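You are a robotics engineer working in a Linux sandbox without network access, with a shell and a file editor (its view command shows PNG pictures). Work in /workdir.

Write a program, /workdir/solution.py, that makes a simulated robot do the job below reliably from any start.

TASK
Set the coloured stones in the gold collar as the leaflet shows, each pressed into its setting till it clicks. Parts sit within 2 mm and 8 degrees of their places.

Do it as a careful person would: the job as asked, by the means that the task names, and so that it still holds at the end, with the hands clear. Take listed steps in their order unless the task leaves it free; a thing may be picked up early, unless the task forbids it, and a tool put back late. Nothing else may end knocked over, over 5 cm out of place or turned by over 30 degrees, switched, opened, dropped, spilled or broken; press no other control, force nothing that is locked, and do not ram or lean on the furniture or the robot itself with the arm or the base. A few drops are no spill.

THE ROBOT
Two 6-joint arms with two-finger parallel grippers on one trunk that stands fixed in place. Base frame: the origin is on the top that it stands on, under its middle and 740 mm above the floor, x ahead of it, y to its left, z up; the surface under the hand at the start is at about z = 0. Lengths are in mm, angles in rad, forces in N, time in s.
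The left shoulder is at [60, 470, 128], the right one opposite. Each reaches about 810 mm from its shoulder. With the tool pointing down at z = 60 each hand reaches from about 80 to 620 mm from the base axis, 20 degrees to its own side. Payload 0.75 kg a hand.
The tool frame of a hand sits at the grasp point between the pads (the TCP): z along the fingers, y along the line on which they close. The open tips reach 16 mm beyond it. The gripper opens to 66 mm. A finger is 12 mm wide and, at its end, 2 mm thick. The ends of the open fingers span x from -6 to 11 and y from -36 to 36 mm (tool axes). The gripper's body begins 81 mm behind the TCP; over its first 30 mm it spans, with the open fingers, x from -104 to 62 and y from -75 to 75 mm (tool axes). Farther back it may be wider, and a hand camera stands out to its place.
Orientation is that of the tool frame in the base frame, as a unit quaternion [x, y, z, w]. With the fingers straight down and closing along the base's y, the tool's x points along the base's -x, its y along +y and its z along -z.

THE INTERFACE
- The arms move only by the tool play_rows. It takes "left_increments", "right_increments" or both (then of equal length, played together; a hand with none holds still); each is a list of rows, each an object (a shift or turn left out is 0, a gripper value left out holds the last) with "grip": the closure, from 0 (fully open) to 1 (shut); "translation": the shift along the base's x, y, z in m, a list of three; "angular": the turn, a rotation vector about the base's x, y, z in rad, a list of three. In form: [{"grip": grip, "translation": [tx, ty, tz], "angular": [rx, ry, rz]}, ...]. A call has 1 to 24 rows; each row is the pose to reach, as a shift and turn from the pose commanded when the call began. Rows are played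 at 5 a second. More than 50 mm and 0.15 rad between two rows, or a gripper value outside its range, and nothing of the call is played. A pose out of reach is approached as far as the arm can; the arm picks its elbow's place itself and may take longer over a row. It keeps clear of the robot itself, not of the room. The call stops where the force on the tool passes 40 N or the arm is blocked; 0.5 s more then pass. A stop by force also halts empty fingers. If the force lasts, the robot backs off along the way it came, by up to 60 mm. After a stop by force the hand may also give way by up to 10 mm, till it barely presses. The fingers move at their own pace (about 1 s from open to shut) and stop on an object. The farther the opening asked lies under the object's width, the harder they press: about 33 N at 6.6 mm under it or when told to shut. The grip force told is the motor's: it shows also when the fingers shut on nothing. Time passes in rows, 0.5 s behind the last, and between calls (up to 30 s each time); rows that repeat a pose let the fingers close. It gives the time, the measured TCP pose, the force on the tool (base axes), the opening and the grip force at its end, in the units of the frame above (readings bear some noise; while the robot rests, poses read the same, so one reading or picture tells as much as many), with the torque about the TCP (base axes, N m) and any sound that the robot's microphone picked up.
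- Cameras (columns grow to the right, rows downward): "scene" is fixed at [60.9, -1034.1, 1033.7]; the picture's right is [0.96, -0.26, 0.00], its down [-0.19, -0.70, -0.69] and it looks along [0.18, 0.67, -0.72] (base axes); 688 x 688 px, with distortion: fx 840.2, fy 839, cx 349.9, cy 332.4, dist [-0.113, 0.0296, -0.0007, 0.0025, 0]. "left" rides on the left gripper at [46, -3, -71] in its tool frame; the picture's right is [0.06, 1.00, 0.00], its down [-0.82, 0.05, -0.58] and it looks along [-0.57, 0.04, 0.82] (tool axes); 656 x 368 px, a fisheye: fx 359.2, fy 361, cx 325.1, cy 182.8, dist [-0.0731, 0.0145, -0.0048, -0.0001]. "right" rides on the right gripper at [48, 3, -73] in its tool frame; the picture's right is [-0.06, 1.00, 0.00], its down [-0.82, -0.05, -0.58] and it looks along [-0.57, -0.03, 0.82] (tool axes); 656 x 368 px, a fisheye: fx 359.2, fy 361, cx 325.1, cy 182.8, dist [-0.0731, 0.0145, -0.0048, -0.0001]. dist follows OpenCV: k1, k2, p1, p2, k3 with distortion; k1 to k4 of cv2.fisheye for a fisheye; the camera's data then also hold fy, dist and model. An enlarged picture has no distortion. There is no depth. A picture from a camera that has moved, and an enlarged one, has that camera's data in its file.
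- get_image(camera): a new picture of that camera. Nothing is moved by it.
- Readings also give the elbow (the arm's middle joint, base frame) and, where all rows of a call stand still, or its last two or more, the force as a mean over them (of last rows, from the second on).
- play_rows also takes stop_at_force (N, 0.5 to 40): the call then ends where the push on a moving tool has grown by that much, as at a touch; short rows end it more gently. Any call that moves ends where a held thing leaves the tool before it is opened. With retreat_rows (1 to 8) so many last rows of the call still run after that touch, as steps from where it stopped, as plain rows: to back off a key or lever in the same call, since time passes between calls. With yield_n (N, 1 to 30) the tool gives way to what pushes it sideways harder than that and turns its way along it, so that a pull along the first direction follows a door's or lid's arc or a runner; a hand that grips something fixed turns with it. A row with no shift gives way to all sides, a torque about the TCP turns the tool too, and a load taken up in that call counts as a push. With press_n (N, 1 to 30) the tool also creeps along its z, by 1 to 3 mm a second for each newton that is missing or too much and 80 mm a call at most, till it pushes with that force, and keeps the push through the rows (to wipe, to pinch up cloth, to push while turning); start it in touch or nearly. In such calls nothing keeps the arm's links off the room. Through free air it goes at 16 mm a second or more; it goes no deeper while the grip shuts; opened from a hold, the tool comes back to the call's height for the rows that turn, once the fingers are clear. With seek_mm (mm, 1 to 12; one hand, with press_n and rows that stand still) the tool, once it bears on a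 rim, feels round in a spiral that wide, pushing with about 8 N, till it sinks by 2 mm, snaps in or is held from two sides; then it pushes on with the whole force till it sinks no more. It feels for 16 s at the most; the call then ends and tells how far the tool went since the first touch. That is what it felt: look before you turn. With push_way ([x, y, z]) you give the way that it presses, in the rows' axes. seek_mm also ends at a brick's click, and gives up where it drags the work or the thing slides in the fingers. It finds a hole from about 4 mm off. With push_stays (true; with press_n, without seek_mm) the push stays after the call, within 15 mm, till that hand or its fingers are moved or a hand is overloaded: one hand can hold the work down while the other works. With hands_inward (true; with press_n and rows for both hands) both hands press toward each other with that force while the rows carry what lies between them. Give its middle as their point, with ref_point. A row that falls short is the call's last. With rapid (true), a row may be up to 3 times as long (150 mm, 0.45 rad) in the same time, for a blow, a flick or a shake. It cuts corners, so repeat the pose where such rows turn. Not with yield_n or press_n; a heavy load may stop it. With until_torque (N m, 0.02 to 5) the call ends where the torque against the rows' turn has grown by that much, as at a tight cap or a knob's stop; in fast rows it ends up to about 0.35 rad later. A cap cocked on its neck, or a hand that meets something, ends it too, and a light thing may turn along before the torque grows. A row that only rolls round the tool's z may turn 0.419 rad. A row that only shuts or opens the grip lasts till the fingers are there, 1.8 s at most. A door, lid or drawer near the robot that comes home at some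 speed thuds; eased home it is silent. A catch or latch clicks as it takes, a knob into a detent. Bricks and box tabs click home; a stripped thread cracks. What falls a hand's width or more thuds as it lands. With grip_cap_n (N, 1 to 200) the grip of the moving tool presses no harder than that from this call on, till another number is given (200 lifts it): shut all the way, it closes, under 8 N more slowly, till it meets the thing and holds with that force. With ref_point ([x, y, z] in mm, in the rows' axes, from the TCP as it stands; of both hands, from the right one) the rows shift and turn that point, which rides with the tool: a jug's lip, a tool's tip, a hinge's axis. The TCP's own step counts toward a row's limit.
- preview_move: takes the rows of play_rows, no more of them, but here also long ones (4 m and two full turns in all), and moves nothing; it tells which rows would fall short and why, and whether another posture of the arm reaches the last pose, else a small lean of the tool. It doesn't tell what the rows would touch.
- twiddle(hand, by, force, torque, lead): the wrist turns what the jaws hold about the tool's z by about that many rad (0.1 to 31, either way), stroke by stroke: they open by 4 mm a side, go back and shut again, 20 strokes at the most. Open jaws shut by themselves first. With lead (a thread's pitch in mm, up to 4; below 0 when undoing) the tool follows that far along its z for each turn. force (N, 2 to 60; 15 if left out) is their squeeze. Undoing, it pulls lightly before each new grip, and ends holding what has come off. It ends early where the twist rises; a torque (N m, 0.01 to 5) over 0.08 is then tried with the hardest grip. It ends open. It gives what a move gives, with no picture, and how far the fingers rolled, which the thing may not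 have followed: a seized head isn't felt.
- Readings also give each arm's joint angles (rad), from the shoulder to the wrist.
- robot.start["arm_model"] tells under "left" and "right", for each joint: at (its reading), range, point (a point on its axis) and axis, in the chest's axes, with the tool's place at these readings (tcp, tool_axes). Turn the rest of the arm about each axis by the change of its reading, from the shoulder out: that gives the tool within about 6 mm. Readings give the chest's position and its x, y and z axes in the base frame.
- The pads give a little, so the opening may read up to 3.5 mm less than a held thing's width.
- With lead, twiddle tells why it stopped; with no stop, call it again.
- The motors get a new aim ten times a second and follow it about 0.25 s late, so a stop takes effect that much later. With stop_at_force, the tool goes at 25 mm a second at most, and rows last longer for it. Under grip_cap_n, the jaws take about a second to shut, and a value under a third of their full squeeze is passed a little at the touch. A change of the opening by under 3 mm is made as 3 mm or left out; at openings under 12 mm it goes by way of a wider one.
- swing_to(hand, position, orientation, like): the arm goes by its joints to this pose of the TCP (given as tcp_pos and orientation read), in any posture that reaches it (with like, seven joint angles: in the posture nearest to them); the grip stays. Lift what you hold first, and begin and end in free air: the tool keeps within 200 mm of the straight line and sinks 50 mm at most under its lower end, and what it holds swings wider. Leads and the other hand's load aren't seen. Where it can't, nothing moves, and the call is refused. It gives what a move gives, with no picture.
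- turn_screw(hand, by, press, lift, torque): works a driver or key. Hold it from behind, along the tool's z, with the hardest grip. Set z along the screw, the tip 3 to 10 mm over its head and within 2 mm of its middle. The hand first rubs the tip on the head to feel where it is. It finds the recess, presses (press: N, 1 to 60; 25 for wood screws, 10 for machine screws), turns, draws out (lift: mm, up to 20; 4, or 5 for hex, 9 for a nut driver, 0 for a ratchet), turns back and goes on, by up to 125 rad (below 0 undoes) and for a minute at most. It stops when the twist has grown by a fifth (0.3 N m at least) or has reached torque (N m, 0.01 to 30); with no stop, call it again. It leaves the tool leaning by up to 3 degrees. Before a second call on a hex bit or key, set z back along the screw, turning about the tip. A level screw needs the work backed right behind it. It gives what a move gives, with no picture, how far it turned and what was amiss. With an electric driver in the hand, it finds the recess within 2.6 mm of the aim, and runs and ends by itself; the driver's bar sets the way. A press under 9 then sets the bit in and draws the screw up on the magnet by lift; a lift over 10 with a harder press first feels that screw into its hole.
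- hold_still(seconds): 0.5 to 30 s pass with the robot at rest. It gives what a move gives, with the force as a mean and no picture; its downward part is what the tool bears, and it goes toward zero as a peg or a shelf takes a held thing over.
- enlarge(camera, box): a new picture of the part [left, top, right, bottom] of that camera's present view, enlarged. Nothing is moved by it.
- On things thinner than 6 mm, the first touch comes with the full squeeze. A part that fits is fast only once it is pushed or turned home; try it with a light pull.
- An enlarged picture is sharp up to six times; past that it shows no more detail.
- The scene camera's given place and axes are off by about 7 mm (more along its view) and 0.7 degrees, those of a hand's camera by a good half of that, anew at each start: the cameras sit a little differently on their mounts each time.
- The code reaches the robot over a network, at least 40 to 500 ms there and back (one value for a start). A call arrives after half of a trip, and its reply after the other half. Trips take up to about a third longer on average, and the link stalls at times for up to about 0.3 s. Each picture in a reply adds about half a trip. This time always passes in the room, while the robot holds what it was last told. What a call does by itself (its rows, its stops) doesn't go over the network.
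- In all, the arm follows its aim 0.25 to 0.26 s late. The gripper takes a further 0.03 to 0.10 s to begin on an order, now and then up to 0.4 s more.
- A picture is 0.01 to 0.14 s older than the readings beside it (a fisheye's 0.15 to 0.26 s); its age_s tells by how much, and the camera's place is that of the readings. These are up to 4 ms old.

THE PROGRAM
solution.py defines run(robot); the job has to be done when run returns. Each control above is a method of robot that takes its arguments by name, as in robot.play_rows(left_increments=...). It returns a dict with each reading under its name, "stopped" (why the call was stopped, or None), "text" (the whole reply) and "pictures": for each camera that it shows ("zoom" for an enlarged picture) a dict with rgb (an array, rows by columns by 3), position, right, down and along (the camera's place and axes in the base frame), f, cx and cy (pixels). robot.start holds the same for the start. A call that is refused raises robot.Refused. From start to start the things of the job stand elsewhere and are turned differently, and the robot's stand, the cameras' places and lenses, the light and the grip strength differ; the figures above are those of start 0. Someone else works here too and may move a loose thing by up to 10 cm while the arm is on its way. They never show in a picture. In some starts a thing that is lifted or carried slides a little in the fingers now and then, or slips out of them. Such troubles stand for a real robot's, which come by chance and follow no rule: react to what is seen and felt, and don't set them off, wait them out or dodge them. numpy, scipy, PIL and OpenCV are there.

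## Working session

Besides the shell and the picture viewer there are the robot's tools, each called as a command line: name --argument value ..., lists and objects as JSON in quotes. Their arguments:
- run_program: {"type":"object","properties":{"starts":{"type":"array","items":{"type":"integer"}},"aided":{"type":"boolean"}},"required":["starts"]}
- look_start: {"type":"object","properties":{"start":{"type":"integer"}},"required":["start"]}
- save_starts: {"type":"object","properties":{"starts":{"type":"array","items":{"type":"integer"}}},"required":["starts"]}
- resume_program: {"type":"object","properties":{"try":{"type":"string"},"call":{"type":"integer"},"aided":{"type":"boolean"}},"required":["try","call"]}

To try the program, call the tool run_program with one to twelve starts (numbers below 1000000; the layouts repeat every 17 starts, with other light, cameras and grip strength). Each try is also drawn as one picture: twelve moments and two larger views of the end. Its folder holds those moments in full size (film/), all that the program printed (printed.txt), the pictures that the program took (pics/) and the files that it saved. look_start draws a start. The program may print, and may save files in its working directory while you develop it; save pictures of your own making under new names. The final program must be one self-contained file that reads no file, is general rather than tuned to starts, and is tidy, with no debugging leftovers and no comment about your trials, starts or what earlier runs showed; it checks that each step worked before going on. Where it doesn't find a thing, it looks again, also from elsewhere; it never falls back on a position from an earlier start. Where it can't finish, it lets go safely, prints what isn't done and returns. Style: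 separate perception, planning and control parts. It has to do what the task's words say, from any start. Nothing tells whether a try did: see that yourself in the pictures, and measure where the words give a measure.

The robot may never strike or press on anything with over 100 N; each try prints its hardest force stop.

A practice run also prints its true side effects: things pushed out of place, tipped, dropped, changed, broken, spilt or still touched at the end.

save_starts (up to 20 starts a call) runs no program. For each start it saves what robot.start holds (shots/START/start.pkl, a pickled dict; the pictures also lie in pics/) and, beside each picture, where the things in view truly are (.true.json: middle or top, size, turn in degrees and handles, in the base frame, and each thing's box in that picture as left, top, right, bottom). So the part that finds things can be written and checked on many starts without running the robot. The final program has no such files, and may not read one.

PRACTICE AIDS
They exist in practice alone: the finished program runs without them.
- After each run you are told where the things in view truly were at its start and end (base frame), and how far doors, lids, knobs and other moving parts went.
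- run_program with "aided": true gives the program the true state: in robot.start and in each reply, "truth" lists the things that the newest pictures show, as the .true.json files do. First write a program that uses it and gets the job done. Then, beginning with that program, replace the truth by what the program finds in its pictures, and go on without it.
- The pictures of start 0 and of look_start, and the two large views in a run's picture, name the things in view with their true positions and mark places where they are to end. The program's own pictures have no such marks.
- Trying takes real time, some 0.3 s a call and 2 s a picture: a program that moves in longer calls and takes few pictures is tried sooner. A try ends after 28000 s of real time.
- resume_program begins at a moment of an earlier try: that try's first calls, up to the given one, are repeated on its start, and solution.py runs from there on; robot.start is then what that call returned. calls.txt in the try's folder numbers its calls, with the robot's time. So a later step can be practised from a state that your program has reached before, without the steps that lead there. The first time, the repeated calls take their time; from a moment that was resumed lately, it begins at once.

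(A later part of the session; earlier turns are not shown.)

run_program --starts '[1000,1001,1002,1003,1004,1005,1006,1007,1008,1009]'

```text
start 1000: the program ran to its end; ended at 1110 s after 739 calls; force stops 0; side effects: none; picture: runs/031_start1000/film.png
truly, at the start (base frame, mm): white round stone middle [284.0, -280.0, 10.0], turned -70.0 degrees; green square stone middle [171.0, 202.0, 10.0], turned 96.0 degrees; yellow round stone middle [228.0, 209.0, 10.0], turned 34.0 degrees; red square stone middle [319.0, -313.0, 10.0], turned -37.0 degrees; yellow round stone middle [227.0, -291.0, 10.0], turned -1.0 degrees; green square stone middle [180.0, 124.0, 10.0], turned 92.0 degrees; white round stone middle [299.0, -357.0, 10.0], turned 82.0 degrees; blue oval stone middle [237.0, 131.0, 10.0], turned 69.0 degrees; teal oval stone middle [261.0, 173.0, 10.0], turned -13.0 degrees; red oval stone middle [204.0, 166.0, 10.0], turned 5.0 degrees; red oval stone middle [207.0, -334.0, 10.0], turned 43.0 degrees; teal oval stone middle [148.0, 160.0, 10.0], turned -72.0 degrees; blue oval stone middle [242.0, -367.0, 10.0], turned 21.0 degrees; white ladybird earring middle [409.0, 447.0, 5.0], turned -48.0 degrees; red ladybird earring middle [344.0, 446.0, 5.0], turned -132.0 degrees; green ladybird earring middle [412.0, 373.0, 5.0], turned -109.0 degrees
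truly, at the end (base frame, mm): white round stone middle [284.0, -139.0, 27.0], turned -74.0 degrees; green square stone middle [261.0, -18.0, 27.0], turned 136.0 degrees; yellow round stone middle [245.0, -42.0, 27.0], turned 35.0 degrees; red square stone middle [240.0, -70.0, 27.0], turned -90.0 degrees; yellow round stone middle [245.0, -98.0, 27.0], turned -2.0 degrees; green square stone middle [261.0, -122.0, 27.0], turned 134.0 degrees; white round stone middle [284.0, -1.0, 27.0], turned 83.0 degrees; blue oval stone middle [255.0, -155.0, 27.0], turned 144.0 degrees; teal oval stone middle [228.0, -13.0, 27.0], turned -124.0 degrees; red oval stone middle [213.0, -90.0, 27.0], turned -79.0 degrees; red oval stone middle [213.0, -50.0, 27.0], turned 79.0 degrees; teal oval stone middle [228.0, -127.0, 27.0], turned -58.0 degrees; blue oval stone middle [255.0, 15.0, 27.0], turned 40.0 degrees; red ladybird earring middle [344.0, 446.0, 5.0], turned -132.0 degrees; red ladybird earring middle [271.0, 449.0, 5.0], turned -129.0 degrees; white ladybird earring middle [338.0, 379.0, 5.0], turned -102.0 degrees
white round stone at -66 degrees: clicked
white round stone at +66 degrees: clicked
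green square stone at -44 degrees: clicked
green square stone at +44 degrees: clicked
yellow round stone at -22 degrees: clicked
yellow round stone at +22 degrees: clicked
red square stone at +0 degrees: clicked
blue oval stone at -55 degrees: clicked
blue oval stone at +55 degrees: clicked
teal oval stone at -33 degrees: clicked
teal oval stone at +33 degrees: clicked
red oval stone at -11 degrees: clicked
red oval stone at +11 degrees: clicked
All stones are set and have clicked.

start 1001: the program ran to its end; ended at 1153 s after 720 calls; force stops 0; side effects: none; picture: runs/031_start1001/film.png
truly, at the start (base frame, mm): white round stone middle [275.0, -292.0, 10.0], turned -49.0 degrees; green square stone middle [275.0, 258.0, 10.0], turned 85.0 degrees; yellow round stone middle [333.0, 254.0, 10.0], turned 23.0 degrees; red square stone middle [319.0, -310.0, 10.0], turned -16.0 degrees; yellow round stone middle [226.0, -323.0, 10.0], turned 21.0 degrees; green square stone middle [269.0, 180.0, 10.0], turned 81.0 degrees; white round stone middle [316.0, -358.0, 10.0], turned 104.0 degrees; blue oval stone middle [327.0, 176.0, 10.0], turned 57.0 degrees; teal oval stone middle [358.0, 212.0, 10.0], turned -24.0 degrees; red oval stone middle [301.0, 217.0, 10.0], turned -6.0 degrees; red oval stone middle [223.0, -371.0, 10.0], turned 64.0 degrees; teal oval stone middle [244.0, 222.0, 10.0], turned -84.0 degrees; blue oval stone middle [267.0, -389.0, 10.0], turned 42.0 degrees; white ladybird earring middle [409.0, 447.0, 5.0], turned -48.0 degrees; red ladybird earring middle [344.0, 446.0, 5.0], turned -132.0 degrees; green ladybird earring middle [412.0, 373.0, 5.0], turned -109.0 degrees
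truly, at the end (base frame, mm): white round stone middle [284.0, -139.0, 27.0], turned -52.0 degrees; green square stone middle [261.0, -18.0, 27.0], turned 45.0 degrees; yellow round stone middle [245.0, -42.0, 27.0], turned 2.0 degrees; red square stone middle [240.0, -70.0, 27.0], turned -89.0 degrees; yellow round stone middle [245.0, -98.0, 27.0], turned 20.0 degrees; green square stone middle [261.0, -122.0, 27.0], turned 44.0 degrees; white round stone middle [284.0, -2.0, 27.0], turned 104.0 degrees; blue oval stone middle [255.0, -155.0, 27.0], turned 143.0 degrees; teal oval stone middle [228.0, -13.0, 27.0], turned -125.0 degrees; red oval stone middle [213.0, -90.0, 27.0], turned -79.0 degrees; red oval stone middle [213.0, -50.0, 27.0], turned 80.0 degrees; teal oval stone middle [228.0, -127.0, 27.0], turned -56.0 degrees; blue oval stone middle [255.0, 15.0, 27.0], turned 35.0 degrees; red ladybird earring middle [344.0, 446.0, 5.0], turned -132.0 degrees; white ladybird earring middle [339.0, 379.0, 5.0], turned -102.0 degrees; green ladybird earring middle [207.0, 451.0, 5.0], turned -127.0 degrees
white round stone at -66 degrees: clicked
white round stone at +66 degrees: clicked
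green square stone at -44 degrees: clicked
green square stone at +44 degrees: clicked
yellow round stone at -22 degrees: clicked
yellow round stone at +22 degrees: clicked
red square stone at +0 degrees: clicked
blue oval stone at -55 degrees: clicked
blue oval stone at +55 degrees: clicked
teal oval stone at -33 degrees: clicked
teal oval stone at +33 degrees: clicked
red oval stone at -11 degrees: clicked
red oval stone at +11 degrees: clicked
All stones are set and have clicked.

start 1002: the program ran to its end; ended at 1226 s after 704 calls; force stops 0; side effects: none; picture: runs/031_start1002/film.png
truly, at the start (base frame, mm): white round stone middle [280.0, -303.0, 10.0], turned -81.0 degrees; green square stone middle [202.0, 249.0, 10.0], turned 91.0 degrees; yellow round stone middle [260.0, 251.0, 10.0], turned 29.0 degrees; red square stone middle [308.0, -342.0, 10.0], turned -48.0 degrees; yellow round stone middle [222.0, -303.0, 10.0], turned -12.0 degrees; green square stone middle [204.0, 171.0, 10.0], turned 87.0 degrees; white round stone middle [280.0, -381.0, 10.0], turned 72.0 degrees; blue oval stone middle [262.0, 173.0, 10.0], turned 63.0 degrees; teal oval stone middle [289.0, 212.0, 10.0], turned -18.0 degrees; red oval stone middle [232.0, 211.0, 10.0], turned 0.0 degrees; red oval stone middle [194.0, -342.0, 10.0], turned 32.0 degrees; teal oval stone middle [175.0, 209.0, 10.0], turned -78.0 degrees; blue oval stone middle [222.0, -381.0, 10.0], turned 10.0 degrees; white ladybird earring middle [409.0, 447.0, 5.0], turned -48.0 degrees; red ladybird earring middle [344.0, 446.0, 5.0], turned -132.0 degrees; green ladybird earring middle [412.0, 373.0, 5.0], turned -109.0 degrees
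truly, at the end (base frame, mm): white round stone middle [284.0, -139.0, 27.0], turned -81.0 degrees; green square stone middle [261.0, -18.0, 27.0], turned 136.0 degrees; yellow round stone middle [245.0, -42.0, 27.0], turned 27.0 degrees; red square stone middle [240.0, -70.0, 27.0], turned 0.0 degrees; yellow round stone middle [245.0, -98.0, 27.0], turned -12.0 degrees; green square stone middle [261.0, -122.0, 27.0], turned 45.0 degrees; white round stone middle [284.0, -2.0, 27.0], turned 77.0 degrees; blue oval stone middle [255.0, -155.0, 27.0], turned 144.0 degrees; teal oval stone middle [228.0, -13.0, 27.0], turned -123.0 degrees; red oval stone middle [213.0, -50.0, 27.0], turned 79.0 degrees; red oval stone middle [213.0, -90.0, 27.0], turned 100.0 degrees; teal oval stone middle [228.0, -127.0, 27.0], turned -55.0 degrees; blue oval stone middle [255.0, 15.0, 27.0], turned 35.0 degrees; red ladybird earring middle [344.0, 446.0, 5.0], turned -132.0 degrees; red ladybird earring middle [271.0, 449.0, 5.0], turned -129.0 degrees; white ladybird earring middle [339.0, 379.0, 5.0], turned -102.0 degrees
white round stone at -66 degrees: clicked
white round stone at +66 degrees: clicked
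green square stone at -44 degrees: clicked
green square stone at +44 degrees: clicked
yellow round stone at -22 degrees: clicked
yellow round stone at +22 degrees: clicked
red square stone at +0 degrees: clicked
blue oval stone at -55 degrees: clicked
blue oval stone at +55 degrees: clicked
teal oval stone at -33 degrees: clicked
teal oval stone at +33 degrees: clicked
red oval stone at -11 degrees: clicked
red oval stone at +11 degrees: clicked
All stones are set and have clicked.

start 1003: the program ran to its end; ended at 1198 s after 687 calls; force stops 0; side effects: none; picture: runs/031_start1003/film.png
truly, at the start (base frame, mm): white round stone middle [321.0, -398.0, 10.0], turned -91.0 degrees; green square stone middle [154.0, 143.0, 10.0], turned 80.0 degrees; yellow round stone middle [211.0, 133.0, 10.0], turned 17.0 degrees; red square stone middle [342.0, -441.0, 10.0], turned -58.0 degrees; yellow round stone middle [264.0, -388.0, 10.0], turned -22.0 degrees; white round stone middle [307.0, -475.0, 10.0], turned 62.0 degrees; blue oval stone middle [197.0, 56.0, 10.0], turned 52.0 degrees; teal oval stone middle [231.0, 90.0, 10.0], turned -29.0 degrees; red oval stone middle [175.0, 100.0, 10.0], turned -11.0 degrees; red oval stone middle [229.0, -421.0, 10.0], turned 22.0 degrees; teal oval stone middle [119.0, 110.0, 10.0], turned -89.0 degrees; blue oval stone middle [250.0, -465.0, 10.0], turned 0.0 degrees; leaflet middle [554.0, 560.0, 133.0], turned -90.0 degrees; stone tray middle [286.0, -431.0, 6.0], turned -100.0 degrees; white ladybird earring middle [409.0, 347.0, 5.0], turned -48.0 degrees; red ladybird earring middle [344.0, 346.0, 5.0], turned -132.0 degrees
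truly, at the end (base frame, mm): white round stone middle [284.0, -239.0, 27.0], turned -93.0 degrees; green square stone middle [261.0, -118.0, 27.0], turned 46.0 degrees; yellow round stone middle [245.0, -142.0, 27.0], turned 17.0 degrees; red square stone middle [240.0, -170.0, 27.0], turned -180.0 degrees; yellow round stone middle [245.0, -198.0, 27.0], turned -20.0 degrees; green square stone middle [261.0, -222.0, 27.0], turned 45.0 degrees; white round stone middle [284.0, -102.0, 27.0], turned 62.0 degrees; blue oval stone middle [255.0, -255.0, 27.0], turned -39.0 degrees; teal oval stone middle [228.0, -227.0, 27.0], turned -57.0 degrees; red oval stone middle [213.0, -150.0, 27.0], turned 82.0 degrees; red oval stone middle [213.0, -190.0, 27.0], turned 101.0 degrees; teal oval stone middle [228.0, -113.0, 27.0], turned -123.0 degrees; blue oval stone middle [255.0, -85.0, 27.0], turned 31.0 degrees; stone tray middle [286.0, -431.0, 6.0], turned -100.0 degrees; drying card middle [275.0, 560.0, 6.0], turned -90.0 degrees; red ladybird earring middle [344.0, 346.0, 5.0], turned -132.0 degrees
white round stone at -66 degrees: clicked
white round stone at +66 degrees: clicked
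green square stone at -44 degrees: clicked
green square stone at +44 degrees: clicked
yellow round stone at -22 degrees: clicked
yellow round stone at +22 degrees: clicked
red square stone at +0 degrees: clicked
blue oval stone at -55 degrees: clicked
blue oval stone at +55 degrees: clicked
teal oval stone at -33 degrees: clicked
teal oval stone at +33 degrees: clicked
red oval stone at -11 degrees: clicked
red oval stone at +11 degrees: clicked
All stones are set and have clicked.

start 1004: the program ran to its end; ended at 2481 s after 1259 calls; force stops 1, the hardest at 40 N; side effects: none; picture: runs/031_start1004/film.png
truly, at the start (base frame, mm): white round stone middle [292.0, -309.0, 10.0], turned -107.0 degrees; green square stone middle [371.0, 206.0, 10.0], turned 94.0 degrees; yellow round stone middle [429.0, 211.0, 10.0], turned 31.0 degrees; red square stone middle [300.0, -356.0, 10.0], turned -73.0 degrees; yellow round stone middle [239.0, -284.0, 10.0], turned -37.0 degrees; green square stone middle [377.0, 129.0, 10.0], turned 89.0 degrees; white round stone middle [258.0, -379.0, 10.0], turned 46.0 degrees; blue oval stone middle [434.0, 133.0, 10.0], turned 66.0 degrees; teal oval stone middle [460.0, 174.0, 10.0], turned -15.0 degrees; red oval stone middle [403.0, 170.0, 10.0], turned 3.0 degrees; red oval stone middle [197.0, -307.0, 10.0], turned 6.0 degrees; teal oval stone middle [346.0, 166.0, 10.0], turned -75.0 degrees; blue oval stone middle [206.0, -355.0, 10.0], turned -15.0 degrees; white ladybird earring middle [409.0, 447.0, 5.0], turned -48.0 degrees; red ladybird earring middle [344.0, 446.0, 5.0], turned -132.0 degrees; green ladybird earring middle [412.0, 373.0, 5.0], turned -109.0 degrees
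truly, at the end (base frame, mm): white round stone middle [284.0, -139.0, 27.0], turned -103.0 degrees; green square stone middle [261.0, -18.0, 27.0], turned 136.0 degrees; yellow round stone middle [245.0, -42.0, 27.0], turned 31.0 degrees; red square stone middle [240.0, -70.0, 27.0], turned -90.0 degrees; yellow round stone middle [245.0, -98.0, 27.0], turned -38.0 degrees; green square stone middle [261.0, -122.0, 27.0], turned 44.0 degrees; white round stone middle [284.0, -2.0, 27.0], turned 47.0 degrees; blue oval stone middle [255.0, 15.0, 27.0], turned -150.0 degrees; teal oval stone middle [228.0, -13.0, 27.0], turned -124.0 degrees; red oval stone middle [213.0, -50.0, 27.0], turned 81.0 degrees; red oval stone middle [213.0, -90.0, 27.0], turned -79.0 degrees; teal oval stone middle [228.0, -127.0, 27.0], turned -56.0 degrees; blue oval stone middle [266.0, -141.0, 30.0], turned -113.0 degrees; red ladybird earring middle [344.0, 446.0, 5.0], turned -132.0 degrees; red ladybird earring middle [271.0, 449.0, 5.0], turned -129.0 degrees; white ladybird earring middle [339.0, 379.0, 5.0], turned -102.0 degrees
white round stone at -66 degrees: clicked
white round stone at +66 degrees: clicked
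green square stone at -44 degrees: clicked
green square stone at +44 degrees: clicked
yellow round stone at -22 degrees: clicked
yellow round stone at +22 degrees: clicked
red square stone at +0 degrees: clicked
blue oval stone at -55 degrees: the right arm was stopped: stopped in row 2 (right hand): the force on the tool passed its limit at 40 N (the readings are from after the stop); the commanded pose is now the measured one
blue oval stone at -55 degrees: the fingers did not close on the stone
blue oval stone at -55 degrees: the stone met the bezel's rim
blue oval stone at -55 degrees: the stone met the bezel's rim
blue oval stone at -55 degrees: the stone does not go into its setting
blue oval stone at -55 degrees: the stone met the bezel's rim
blue oval stone at -55 degrees: the stone met the bezel's rim
blue oval stone at -55 degrees: the stone does not go into its setting
blue oval stone at -55 degrees: the stone met the bezel's rim
blue oval stone at -55 degrees: the stone met the bezel's rim
blue oval stone at -55 degrees: the stone does not go into its setting
blue oval stone at -55 degrees: the stone met the bezel's rim
blue oval stone at -55 degrees: the stone met the bezel's rim
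blue oval stone at -55 degrees: the stone does not go into its setting
blue oval stone at -55 degrees: the stone met the bezel's rim
blue oval stone at -55 degrees: the stone met the bezel's rim
blue oval stone at -55 degrees: the stone does not go into its setting
blue oval stone at -55 degrees: the stone met the bezel's rim
blue oval stone at -55 degrees: the stone met the bezel's rim
blue oval stone at -55 degrees: the stone does not go into its setting
blue oval stone at -55 degrees: the stone met the bezel's rim
blue oval stone at -55 degrees: the stone met the bezel's rim
blue oval stone at -55 degrees: the stone does not go into its setting
blue oval stone at +55 degrees: clicked
teal oval stone at -33 degrees: clicked
teal oval stone at +33 degrees: clicked
red oval stone at -11 degrees: clicked
red oval stone at +11 degrees: clicked
Not done: blue oval stone at -55 degrees

start 1005: the program ran to its end; ended at 1121 s after 739 calls; force stops 0; side effects: none; picture: runs/031_start1005/film.png
truly, at the start (base frame, mm): white round stone middle [338.0, -325.0, 10.0], turned -94.0 degrees; green square stone middle [259.0, 216.0, 10.0], turned 121.0 degrees; yellow round stone middle [309.0, 246.0, 10.0], turned 58.0 degrees; red square stone middle [357.0, -369.0, 10.0], turned -60.0 degrees; yellow round stone middle [282.0, -312.0, 10.0], turned -24.0 degrees; green square stone middle [299.0, 149.0, 10.0], turned 116.0 degrees; white round stone middle [321.0, -401.0, 10.0], turned 59.0 degrees; blue oval stone middle [348.0, 178.0, 10.0], turned 93.0 degrees; teal oval stone middle [353.0, 226.0, 10.0], turned 11.0 degrees; red oval stone middle [304.0, 197.0, 10.0], turned 29.0 degrees; red oval stone middle [246.0, -344.0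, 10.0], turned 19.0 degrees; teal oval stone middle [255.0, 168.0, 10.0], turned -48.0 degrees; blue oval stone middle [265.0, -388.0, 10.0], turned -3.0 degrees; white ladybird earring middle [409.0, 447.0, 5.0], turned -48.0 degrees; red ladybird earring middle [344.0, 446.0, 5.0], turned -132.0 degrees; stone tray middle [302.0, -357.0, 6.0], turned -103.0 degrees
truly, at the end (base frame, mm): white round stone middle [284.0, -139.0, 27.0], turned -99.0 degrees; green square stone middle [261.0, -18.0, 27.0], turned 136.0 degrees; yellow round stone middle [245.0, -42.0, 27.0], turned 57.0 degrees; red square stone middle [240.0, -70.0, 27.0], turned -180.0 degrees; yellow round stone middle [245.0, -98.0, 27.0], turned -24.0 degrees; green square stone middle [261.0, -122.0, 27.0], turned 134.0 degrees; white round stone middle [284.0, -2.0, 27.0], turned 58.0 degrees; blue oval stone middle [255.0, -155.0, 27.0], turned 144.0 degrees; teal oval stone middle [228.0, -13.0, 27.0], turned 56.0 degrees; red oval stone middle [213.0, -50.0, 27.0], turned 78.0 degrees; red oval stone middle [213.0, -90.0, 27.0], turned 102.0 degrees; teal oval stone middle [228.0, -127.0, 27.0], turned -58.0 degrees; blue oval stone middle [255.0, 15.0, 27.0], turned 35.0 degrees; red ladybird earring middle [344.0, 446.0, 5.0], turned -132.0 degrees; red ladybird earring middle [271.0, 449.0, 5.0], turned -129.0 degrees; white ladybird earring middle [339.0, 379.0, 5.0], turned -102.0 degrees
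white round stone at -66 degrees: clicked
white round stone at +66 degrees: clicked
green square stone at -44 degrees: clicked
green square stone at +44 degrees: clicked
yellow round stone at -22 degrees: clicked
yellow round stone at +22 degrees: clicked
red square stone at +0 degrees: clicked
blue oval stone at -55 degrees: the stone met the bezel's rim
blue oval stone at -55 degrees: clicked
blue oval stone at +55 degrees: clicked
teal oval stone at -33 degrees: clicked
teal oval stone at +33 degrees: clicked
red oval stone at -11 degrees: clicked
red oval stone at +11 degrees: clicked
All stones are set and have clicked.

start 1006: the program ran to its end; ended at 1296 s after 836 calls; force stops 0; side effects: none; picture: runs/031_start1006/film.png
truly, at the start (base frame, mm): white round stone middle [301.0, -368.0, 10.0], turned -76.0 degrees; green square stone middle [214.0, 180.0, 10.0], turned 92.0 degrees; yellow round stone middle [272.0, 182.0, 10.0], turned 30.0 degrees; red square stone middle [333.0, -405.0, 10.0], turned -42.0 degrees; yellow round stone middle [244.0, -374.0, 10.0], turned -6.0 degrees; green square stone middle [217.0, 102.0, 10.0], turned 88.0 degrees; white round stone middle [309.0, -446.0, 10.0], turned 77.0 degrees; blue oval stone middle [275.0, 104.0, 10.0], turned 64.0 degrees; teal oval stone middle [302.0, 145.0, 10.0], turned -17.0 degrees; red oval stone middle [245.0, 142.0, 10.0], turned 1.0 degrees; red oval stone middle [219.0, -415.0, 10.0], turned 37.0 degrees; teal oval stone middle [188.0, 140.0, 10.0], turned -77.0 degrees; blue oval stone middle [251.0, -451.0, 10.0], turned 15.0 degrees; leaflet middle [554.0, 610.0, 133.0], turned -90.0 degrees; white ladybird earring middle [409.0, 397.0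, 5.0], turned -48.0 degrees; stone tray middle [276.0, -410.0, 6.0], turned -85.0 degrees
truly, at the end (base frame, mm): white round stone middle [284.0, -189.0, 27.0], turned -75.0 degrees; green square stone middle [261.0, -68.0, 27.0], turned 136.0 degrees; yellow round stone middle [245.0, -92.0, 27.0], turned 30.0 degrees; red square stone middle [240.0, -120.0, 27.0], turned 91.0 degrees; yellow round stone middle [245.0, -148.0, 27.0], turned -6.0 degrees; green square stone middle [261.0, -172.0, 27.0], turned 45.0 degrees; white round stone middle [284.0, -51.0, 27.0], turned 78.0 degrees; blue oval stone middle [255.0, -205.0, 27.0], turned 146.0 degrees; teal oval stone middle [228.0, -63.0, 27.0], turned -125.0 degrees; red oval stone middle [213.0, -140.0, 27.0], turned -83.0 degrees; red oval stone middle [213.0, -100.0, 27.0], turned 77.0 degrees; teal oval stone middle [228.0, -177.0, 27.0], turned -55.0 degrees; blue oval stone middle [255.0, -35.0, 27.0], turned 35.0 degrees; stone tray middle [276.0, -410.0, 6.0], turned -85.0 degrees; red ladybird earring middle [344.0, 396.0, 5.0], turned -132.0 degrees; red ladybird earring middle [271.0, 399.0, 5.0], turned -129.0 degrees
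white round stone at -66 degrees: clicked
white round stone at +66 degrees: clicked
green square stone at -44 degrees: clicked
green square stone at +44 degrees: clicked
yellow round stone at -22 degrees: clicked
yellow round stone at +22 degrees: clicked
red square stone at +0 degrees: clicked
blue oval stone at -55 degrees: clicked
blue oval stone at +55 degrees: clicked
teal oval stone at -33 degrees: clicked
teal oval stone at +33 degrees: clicked
red oval stone at -11 degrees: clicked
red oval stone at +11 degrees: clicked
All stones are set and have clicked.

start 1007: the program ran to its end; ended at 1272 s after 799 calls; force stops 0; side effects: none; picture: runs/031_start1007/film.png
truly, at the start (base frame, mm): white round stone middle [359.0, -316.0, 10.0], turned -88.0 degrees; green square stone middle [241.0, 258.0, 10.0], turned 65.0 degrees; yellow round stone middle [294.0, 234.0, 10.0], turned 3.0 degrees; red square stone middle [382.0, -358.0, 10.0], turned -55.0 degrees; yellow round stone middle [301.0, -309.0, 10.0], turned -18.0 degrees; green square stone middle [208.0, 187.0, 10.0], turned 61.0 degrees; white round stone middle [350.0, -393.0, 10.0], turned 65.0 degrees; blue oval stone middle [261.0, 163.0, 10.0], turned 37.0 degrees; teal oval stone middle [303.0, 186.0, 10.0], turned -44.0 degrees; red oval stone middle [251.0, 210.0, 10.0], turned -26.0 degrees; red oval stone middle [269.0, -345.0, 10.0], turned 25.0 degrees; teal oval stone middle [199.0, 234.0, 10.0], turned -104.0 degrees; blue oval stone middle [292.0, -387.0, 10.0], turned 3.0 degrees; white ladybird earring middle [409.0, 447.0, 5.0], turned -48.0 degrees; red ladybird earring middle [344.0, 446.0, 5.0], turned -132.0 degrees; green ladybird earring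 middle [412.0, 373.0, 5.0], turned -109.0 degrees
truly, at the end (base frame, mm): white round stone middle [284.0, -139.0, 27.0], turned -85.0 degrees; green square stone middle [261.0, -18.0, 27.0], turned 46.0 degrees; yellow round stone middle [245.0, -42.0, 27.0], turned 4.0 degrees; red square stone middle [240.0, -70.0, 27.0], turned -180.0 degrees; yellow round stone middle [245.0, -98.0, 27.0], turned -16.0 degrees; green square stone middle [261.0, -122.0, 27.0], turned 44.0 degrees; white round stone middle [284.0, -1.0, 27.0], turned 81.0 degrees; blue oval stone middle [255.0, -155.0, 27.0], turned -34.0 degrees; teal oval stone middle [228.0, -127.0, 27.0], turned -56.0 degrees; red oval stone middle [213.0, -50.0, 27.0], turned -102.0 degrees; red oval stone middle [213.0, -90.0, 27.0], turned 102.0 degrees; teal oval stone middle [228.0, -13.0, 27.0], turned -123.0 degrees; blue oval stone middle [255.0, 15.0, 27.0], turned 36.0 degrees; red ladybird earring middle [344.0, 446.0, 5.0], turned -132.0 degrees; red ladybird earring middle [271.0, 449.0, 5.0], turned -129.0 degrees; white ladybird earring middle [338.0, 379.0, 5.0], turned -102.0 degrees
white round stone at -66 degrees: the stone is not where it was
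white round stone at -66 degrees: clicked
white round stone at +66 degrees: clicked
green square stone at -44 degrees: clicked
green square stone at +44 degrees: clicked
yellow round stone at -22 degrees: clicked
yellow round stone at +22 degrees: clicked
red square stone at +0 degrees: clicked
blue oval stone at -55 degrees: clicked
blue oval stone at +55 degrees: clicked
teal oval stone at -33 degrees: clicked
teal oval stone at +33 degrees: clicked
red oval stone at -11 degrees: clicked
red oval stone at +11 degrees: clicked
All stones are set and have clicked.

start 1008: the program ran to its end; ended at 1386 s after 734 calls; force stops 0; side effects: none; picture: runs/031_start1008/film.png
truly, at the start (base frame, mm): white round stone middle [313.0, -281.0, 10.0], turned -50.0 degrees; green square stone middle [282.0, 223.0, 10.0], turned 72.0 degrees; yellow round stone middle [337.0, 205.0, 10.0], turned 10.0 degrees; red square stone middle [357.0, -300.0, 10.0], turned -16.0 degrees; yellow round stone middle [264.0, -311.0, 10.0], turned 20.0 degrees; green square stone middle [258.0, 149.0, 10.0], turned 68.0 degrees; white round stone middle [354.0, -348.0, 10.0], turned 103.0 degrees; blue oval stone middle [313.0, 131.0, 10.0], turned 44.0 degrees; teal oval stone middle [352.0, 160.0, 10.0], turned -37.0 degrees; red oval stone middle [297.0, 177.0, 10.0], turned -19.0 degrees; red oval stone middle [260.0, -359.0, 10.0], turned 63.0 degrees; teal oval stone middle [243.0, 195.0, 10.0], turned -97.0 degrees; blue oval stone middle [304.0, -378.0, 10.0], turned 41.0 degrees; white ladybird earring middle [409.0, 447.0, 5.0], turned -48.0 degrees; red ladybird earring middle [344.0, 446.0, 5.0], turned -132.0 degrees; stone tray middle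 [309.0, -330.0, 6.0], turned -59.0 degrees
truly, at the end (base frame, mm): white round stone middle [284.0, -139.0, 27.0], turned -51.0 degrees; green square stone middle [261.0, -18.0, 27.0], turned 46.0 degrees; yellow round stone middle [245.0, -42.0, 27.0], turned 10.0 degrees; red square stone middle [240.0, -70.0, 27.0], turned 91.0 degrees; yellow round stone middle [245.0, -98.0, 27.0], turned 18.0 degrees; green square stone middle [261.0, -122.0, 27.0], turned 44.0 degrees; white round stone middle [284.0, -2.0, 27.0], turned 131.0 degrees; blue oval stone middle [255.0, -155.0, 27.0], turned -36.0 degrees; teal oval stone middle [228.0, -127.0, 27.0], turned -56.0 degrees; red oval stone middle [213.0, -90.0, 27.0], turned -78.0 degrees; red oval stone middle [213.0, -50.0, 27.0], turned 79.0 degrees; teal oval stone middle [228.0, -13.0, 27.0], turned -123.0 degrees; blue oval stone middle [255.0, 15.0, 27.0], turned 36.0 degrees; red ladybird earring middle [344.0, 446.0, 5.0], turned -132.0 degrees; red ladybird earring middle [271.0, 449.0, 5.0], turned -129.0 degrees; white ladybird earring middle [339.0, 379.0, 5.0], turned -102.0 degrees
white round stone at -66 degrees: clicked
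white round stone at +66 degrees: clicked
green square stone at -44 degrees: clicked
green square stone at +44 degrees: clicked
yellow round stone at -22 degrees: clicked
yellow round stone at +22 degrees: clicked
red square stone at +0 degrees: clicked
blue oval stone at -55 degrees: clicked
blue oval stone at +55 degrees: clicked
teal oval stone at -33 degrees: clicked
teal oval stone at +33 degrees: clicked
red oval stone at -11 degrees: clicked
red oval stone at +11 degrees: clicked
All stones are set and have clicked.

start 1009: the program ran to its end; ended at 1423 s after 752 calls; force stops 0; side effects: none; picture: runs/031_start1009/film.png
truly, at the start (base frame, mm): white round stone middle [344.0, -296.0, 10.0], turned -80.0 degrees; green square stone middle [305.0, 231.0, 10.0], turned 97.0 degrees; yellow round stone middle [362.0, 238.0, 10.0], turned 34.0 degrees; red square stone middle [372.0, -334.0, 10.0], turned -47.0 degrees; yellow round stone middle [286.0, -297.0, 10.0], turned -11.0 degrees; green square stone middle [314.0, 153.0, 10.0], turned 92.0 degrees; white round stone middle [345.0, -374.0, 10.0], turned 72.0 degrees; blue oval stone middle [372.0, 160.0, 10.0], turned 69.0 degrees; teal oval stone middle [395.0, 202.0, 10.0], turned -12.0 degrees; red oval stone middle [338.0, 195.0, 10.0], turned 6.0 degrees; red oval stone middle [258.0, -336.0, 10.0], turned 33.0 degrees; teal oval stone middle [282.0, 188.0, 10.0], turned -72.0 degrees; blue oval stone middle [287.0, -375.0, 10.0], turned 11.0 degrees; white ladybird earring middle [409.0, 447.0, 5.0], turned -48.0 degrees; red ladybird earring middle [344.0, 446.0, 5.0], turned -132.0 degrees; stone tray middle [315.0, -335.0, 6.0], turned -89.0 degrees
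truly, at the end (base frame, mm): white round stone middle [284.0, -139.0, 27.0], turned -98.0 degrees; green square stone middle [261.0, -18.0, 27.0], turned 135.0 degrees; yellow round stone middle [245.0, -42.0, 27.0], turned 34.0 degrees; red square stone middle [240.0, -70.0, 27.0], turned -180.0 degrees; yellow round stone middle [245.0, -98.0, 27.0], turned -11.0 degrees; green square stone middle [261.0, -122.0, 27.0], turned 44.0 degrees; white round stone middle [284.0, -2.0, 27.0], turned 86.0 degrees; blue oval stone middle [255.0, -155.0, 27.0], turned -35.0 degrees; teal oval stone middle [228.0, -13.0, 27.0], turned -123.0 degrees; red oval stone middle [213.0, -50.0, 27.0], turned 79.0 degrees; red oval stone middle [213.0, -90.0, 27.0], turned 105.0 degrees; teal oval stone middle [228.0, -127.0, 27.0], turned -53.0 degrees; blue oval stone middle [255.0, 15.0, 27.0], turned 35.0 degrees; red ladybird earring middle [344.0, 446.0, 5.0], turned -132.0 degrees; red ladybird earring middle [271.0, 449.0, 5.0], turned -129.0 degrees; white ladybird earring middle [339.0, 379.0, 5.0], turned -102.0 degrees
white round stone at -66 degrees: clicked
white round stone at +66 degrees: clicked
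green square stone at -44 degrees: the stone is not where it was
green square stone at -44 degrees: clicked
green square stone at +44 degrees: clicked
yellow round stone at -22 degrees: clicked
yellow round stone at +22 degrees: clicked
red square stone at +0 degrees: clicked
blue oval stone at -55 degrees: clicked
blue oval stone at +55 degrees: clicked
teal oval stone at -33 degrees: clicked
teal oval stone at +33 degrees: clicked
red oval stone at -11 degrees: clicked
red oval stone at +11 degrees: clicked
All stones are set and have clicked.
```

```bash
cd /workdir; ls runs/031_start1004 runs/031_start1004/pics | head -30; ls runs/031_start1004/pics | wc -l; grep -n -i 'stop\|force' runs/031_start1004/calls.txt | head; sed -n 395,470p runs/031_start1004/calls.txt | tr '\n' ';'
```

```text
runs/031_start1004:
calls.txt
film
film.png
pics
printed.txt
solution.py

runs/031_start1004/pics:
000_left.json
000_left.png
000_right.json
000_right.png
000_scene.json
000_scene.png
003_scene.json
003_scene.png
007_right.json
007_right.png
010_right.json
010_right.png
015_right.json
015_right.png
023_right.json
023_right.png
024_zoom.json
024_zoom.png
028_zoom.json
028_zoom.png
031_zoom.json
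408
395 726.1 s play_rows;396 728.1 s play_rows;397 732.0 s play_rows;398 732.4 s enlarge;399 734.8 s play_rows;400 735.2 s get_image;401 738.3 s play_rows;402 740.8 s play_rows;403 743.1 s play_rows;404 745.6 s play_rows;405 748.0 s play_rows;406 748.4 s get_image;407 751.6 s play_rows;408 752.0 s get_image;409 753.8 s play_rows;410 755.6 s play_rows;411 757.4 s play_rows;412 757.8 s get_image;413 760.6 s play_rows;414 763.0 s play_rows;415 765.3 s play_rows;416 767.2 s play_rows;417 768.6 s play_rows;418 769.8 s play_rows;419 771.6 s play_rows;420 772.1 s preview_move;421 776.1 s play_rows;422 776.5 s enlarge;423 777.4 s preview_move;424 779.3 s play_rows;425 779.8 s enlarge;426 781.9 s play_rows;427 784.3 s play_rows;428 786.6 s play_rows;429 789.0 s play_rows;430 790.9 s play_rows;431 792.6 s play_rows;432 794.6 s play_rows;433 798.2 s play_rows;434 798.6 s enlarge;435 801.1 s play_rows;436 801.5 s get_image;437 804.8 s play_rows;438 807.1 s play_rows;439 809.5 s play_rows;440 811.8 s play_rows;441 812.2 s get_image;442 815.6 s play_rows;443 818.0 s play_rows;444 820.3 s play_rows;445 822.7 s play_rows;446 825.0 s play_rows;447 827.4 s play_rows;448 829.7 s play_rows;449 831.6 s play_rows;450 832.0 s get_image;451 834.0 s play_rows;452 835.7 s play_rows;453 837.6 s play_rows;454 838.1 s get_image;455 841.3 s play_rows;456 843.6 s play_rows;457 845.6 s play_rows;458 846.9 s play_rows;459 848.3 s play_rows;460 849.6 s play_rows;461 850.9 s play_rows;462 852.3 s play_rows;463 853.6 s play_rows;464 855.0 s play_rows;465 856.5 s play_rows;466 857.8 s play_rows;467 859.6 s play_rows;468 861.4 s play_rows;469 863.7 s play_rows;470 865.6 s play_rows;
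```

View /workdir/runs/031_start1004/film.png

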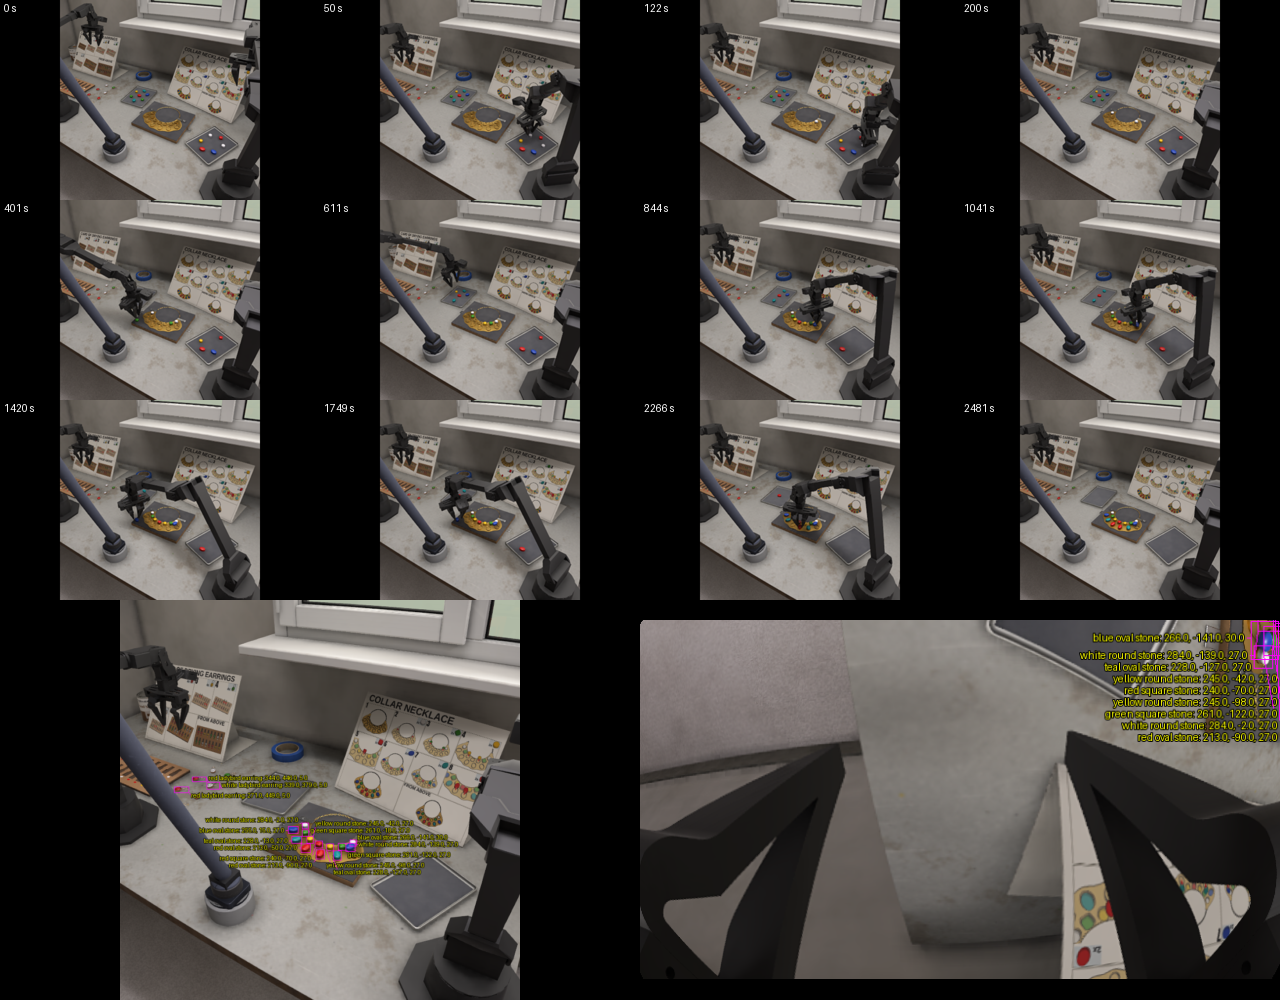

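```bash
cd /workdir; md5sum solution.py bak/solution_A.py; wc -l solution.py src/*; ls runs/031_start1004 | head; ls runs/031_start1004/pics | sed -n 1,400p | tr '\n' ' ' | cut -c1-3000; cat runs/031_start1004/printed.txt
```

```text
362b4b11e3b09c21376077ee485e7f8a  solution.py
362b4b11e3b09c21376077ee485e7f8a  bak/solution_A.py
  1566 solution.py
    12 src/0_head.py
    91 src/a_geometry.py
   149 src/b_things.py
   460 src/c_perception.py
   126 src/d_planning.py
   149 src/e_arm.py
   183 src/f_motion.py
   382 src/g_job.py
  3118 total
calls.txt
film
film.png
pics
printed.txt
solution.py
000_left.json 000_left.png 000_right.json 000_right.png 000_scene.json 000_scene.png 003_scene.json 003_scene.png 007_right.json 007_right.png 010_right.json 010_right.png 015_right.json 015_right.png 023_right.json 023_right.png 024_zoom.json 024_zoom.png 028_zoom.json 028_zoom.png 031_zoom.json 031_zoom.png 045_zoom.json 045_zoom.png 047_right.json 047_right.png 052_right.json 052_right.png 058_right.json 058_right.png 063_right.json 063_right.png 079_zoom.json 079_zoom.png 082_zoom.json 082_zoom.png 095_zoom.json 095_zoom.png 097_right.json 097_right.png 1012_zoom.json 1012_zoom.png 1014_right.json 1014_right.png 1019_right.json 1019_right.png 1034_right.json 1034_right.png 1038_right.json 1038_right.png 103_right.json 103_right.png 1056_zoom.json 1056_zoom.png 1059_zoom.json 1059_zoom.png 1080_zoom.json 1080_zoom.png 1083_zoom.json 1083_zoom.png 1105_zoom.json 1105_zoom.png 1107_right.json 1107_right.png 1112_right.json 1112_right.png 1114_right.json 1114_right.png 1118_right.json 1118_right.png 1133_zoom.json 1133_zoom.png 1136_zoom.json 1136_zoom.png 1153_zoom.json 1153_zoom.png 1156_zoom.json 1156_zoom.png 1166_zoom.json 1166_zoom.png 1168_right.json 1168_right.png 116_right.json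 116_right.png 1177_right.json 1177_right.png 1184_right.json 1184_right.png 1188_right.json 1188_right.png 1200_zoom.json 1200_zoom.png 1203_zoom.json 1203_zoom.png 120_right.json 120_right.png 1214_zoom.json 1214_zoom.png 1216_right.json 1216_right.png 1221_right.json 1221_right.png 1231_right.json 1231_right.png 1235_right.json 1235_right.png 1247_zoom.json 1247_zoom.png 1250_zoom.json 1250_zoom.png 1268_zoom.json 1268_zoom.png 1271_zoom.json 1271_zoom.png 1297_zoom.json 1297_zoom.png 1299_right.json 1299_right.png 1303_right.json 1303_right.png 1317_right.json 1317_right.png 1321_right.json 1321_right.png 141_left.json 141_left.png 145_left.json 145_left.png 148_left.json 148_left.png 156_left.json 156_left.png 157_zoom.json 157_zoom.png 160_zoom.json 160_zoom.png 163_zoom.json 163_zoom.png 185_zoom.json 185_zoom.png 188_zoom.json 188_zoom.png 206_zoom.json 206_zoom.png 209_right.json 209_right.png 211_right.json 211_right.png 214_right.json 214_right.png 218_right.json 218_right.png 234_zoom.json 234_zoom.png 237_zoom.json 237_zoom.png 261_zoom.json 261_zoom.png 264_zoom.json 264_zoom.png 275_zoom.json 275_zoom.png 277_right.json 277_right.png 283_right.json 283_right.png 298_right.json 298_right.png 302_right.json 302_right.png 317_zoom.json 317_zoom.png 320_zoom.json 320_zoom.png 328_zoom.json 328_zoom.png 330_right.json 330_right.png 335_right.json 335_right.png 339_right.json 339_right.png 343_right.json 343_right.png 356_right.json 356_right.png 358_zoom.json 358_zoom.png 361_right.json 361_right.png 362_zoom.json 362_zoom.png 363_zoom.json 363_zoom.png 364_zoom.json 364_zoom.png 368_left.json 368_left.png 369_zoom.json 369_zoom.png 372_left.json 372_left.png 373_zoom.json 373_zoom.png 374_zoom.json 374_zoom.png 378_zoom.json 378_zoom.png 381_zoom.json 38
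white round stone at -66 degrees: clicked
white round stone at +66 degrees: clicked
green square stone at -44 degrees: clicked
green square stone at +44 degrees: clicked
yellow round stone at -22 degrees: clicked
yellow round stone at +22 degrees: clicked
red square stone at +0 degrees: clicked
blue oval stone at -55 degrees: the right arm was stopped: stopped in row 2 (right hand): the force on the tool passed its limit at 40 N (the readings are from after the stop); the commanded pose is now the measured one
blue oval stone at -55 degrees: the fingers did not close on the stone
blue oval stone at -55 degrees: the stone met the bezel's rim
blue oval stone at -55 degrees: the stone met the bezel's rim
blue oval stone at -55 degrees: the stone does not go into its setting
blue oval stone at -55 degrees: the stone met the bezel's rim
blue oval stone at -55 degrees: the stone met the bezel's rim
blue oval stone at -55 degrees: the stone does not go into its setting
blue oval stone at -55 degrees: the stone met the bezel's rim
blue oval stone at -55 degrees: the stone met the bezel's rim
blue oval stone at -55 degrees: the stone does not go into its setting
blue oval stone at -55 degrees: the stone met the bezel's rim
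blue oval stone at -55 degrees: the stone met the bezel's rim
blue oval stone at -55 degrees: the stone does not go into its setting
blue oval stone at -55 degrees: the stone met the bezel's rim
blue oval stone at -55 degrees: the stone met the bezel's rim
blue oval stone at -55 degrees: the stone does not go into its setting
blue oval stone at -55 degrees: the stone met the bezel's rim
blue oval stone at -55 degrees: the stone met the bezel's rim
blue oval stone at -55 degrees: the stone does not go into its setting
blue oval stone at -55 degrees: the stone met the bezel's rim
blue oval stone at -55 degrees: the stone met the bezel's rim
blue oval stone at -55 degrees: the stone does not go into its setting
blue oval stone at +55 degrees: clicked
teal oval stone at -33 degrees: clicked
teal oval stone at +33 degrees: clicked
red oval stone at -11 degrees: clicked
red oval stone at +11 degrees: clicked
Not done: blue oval stone at -55 degrees
```

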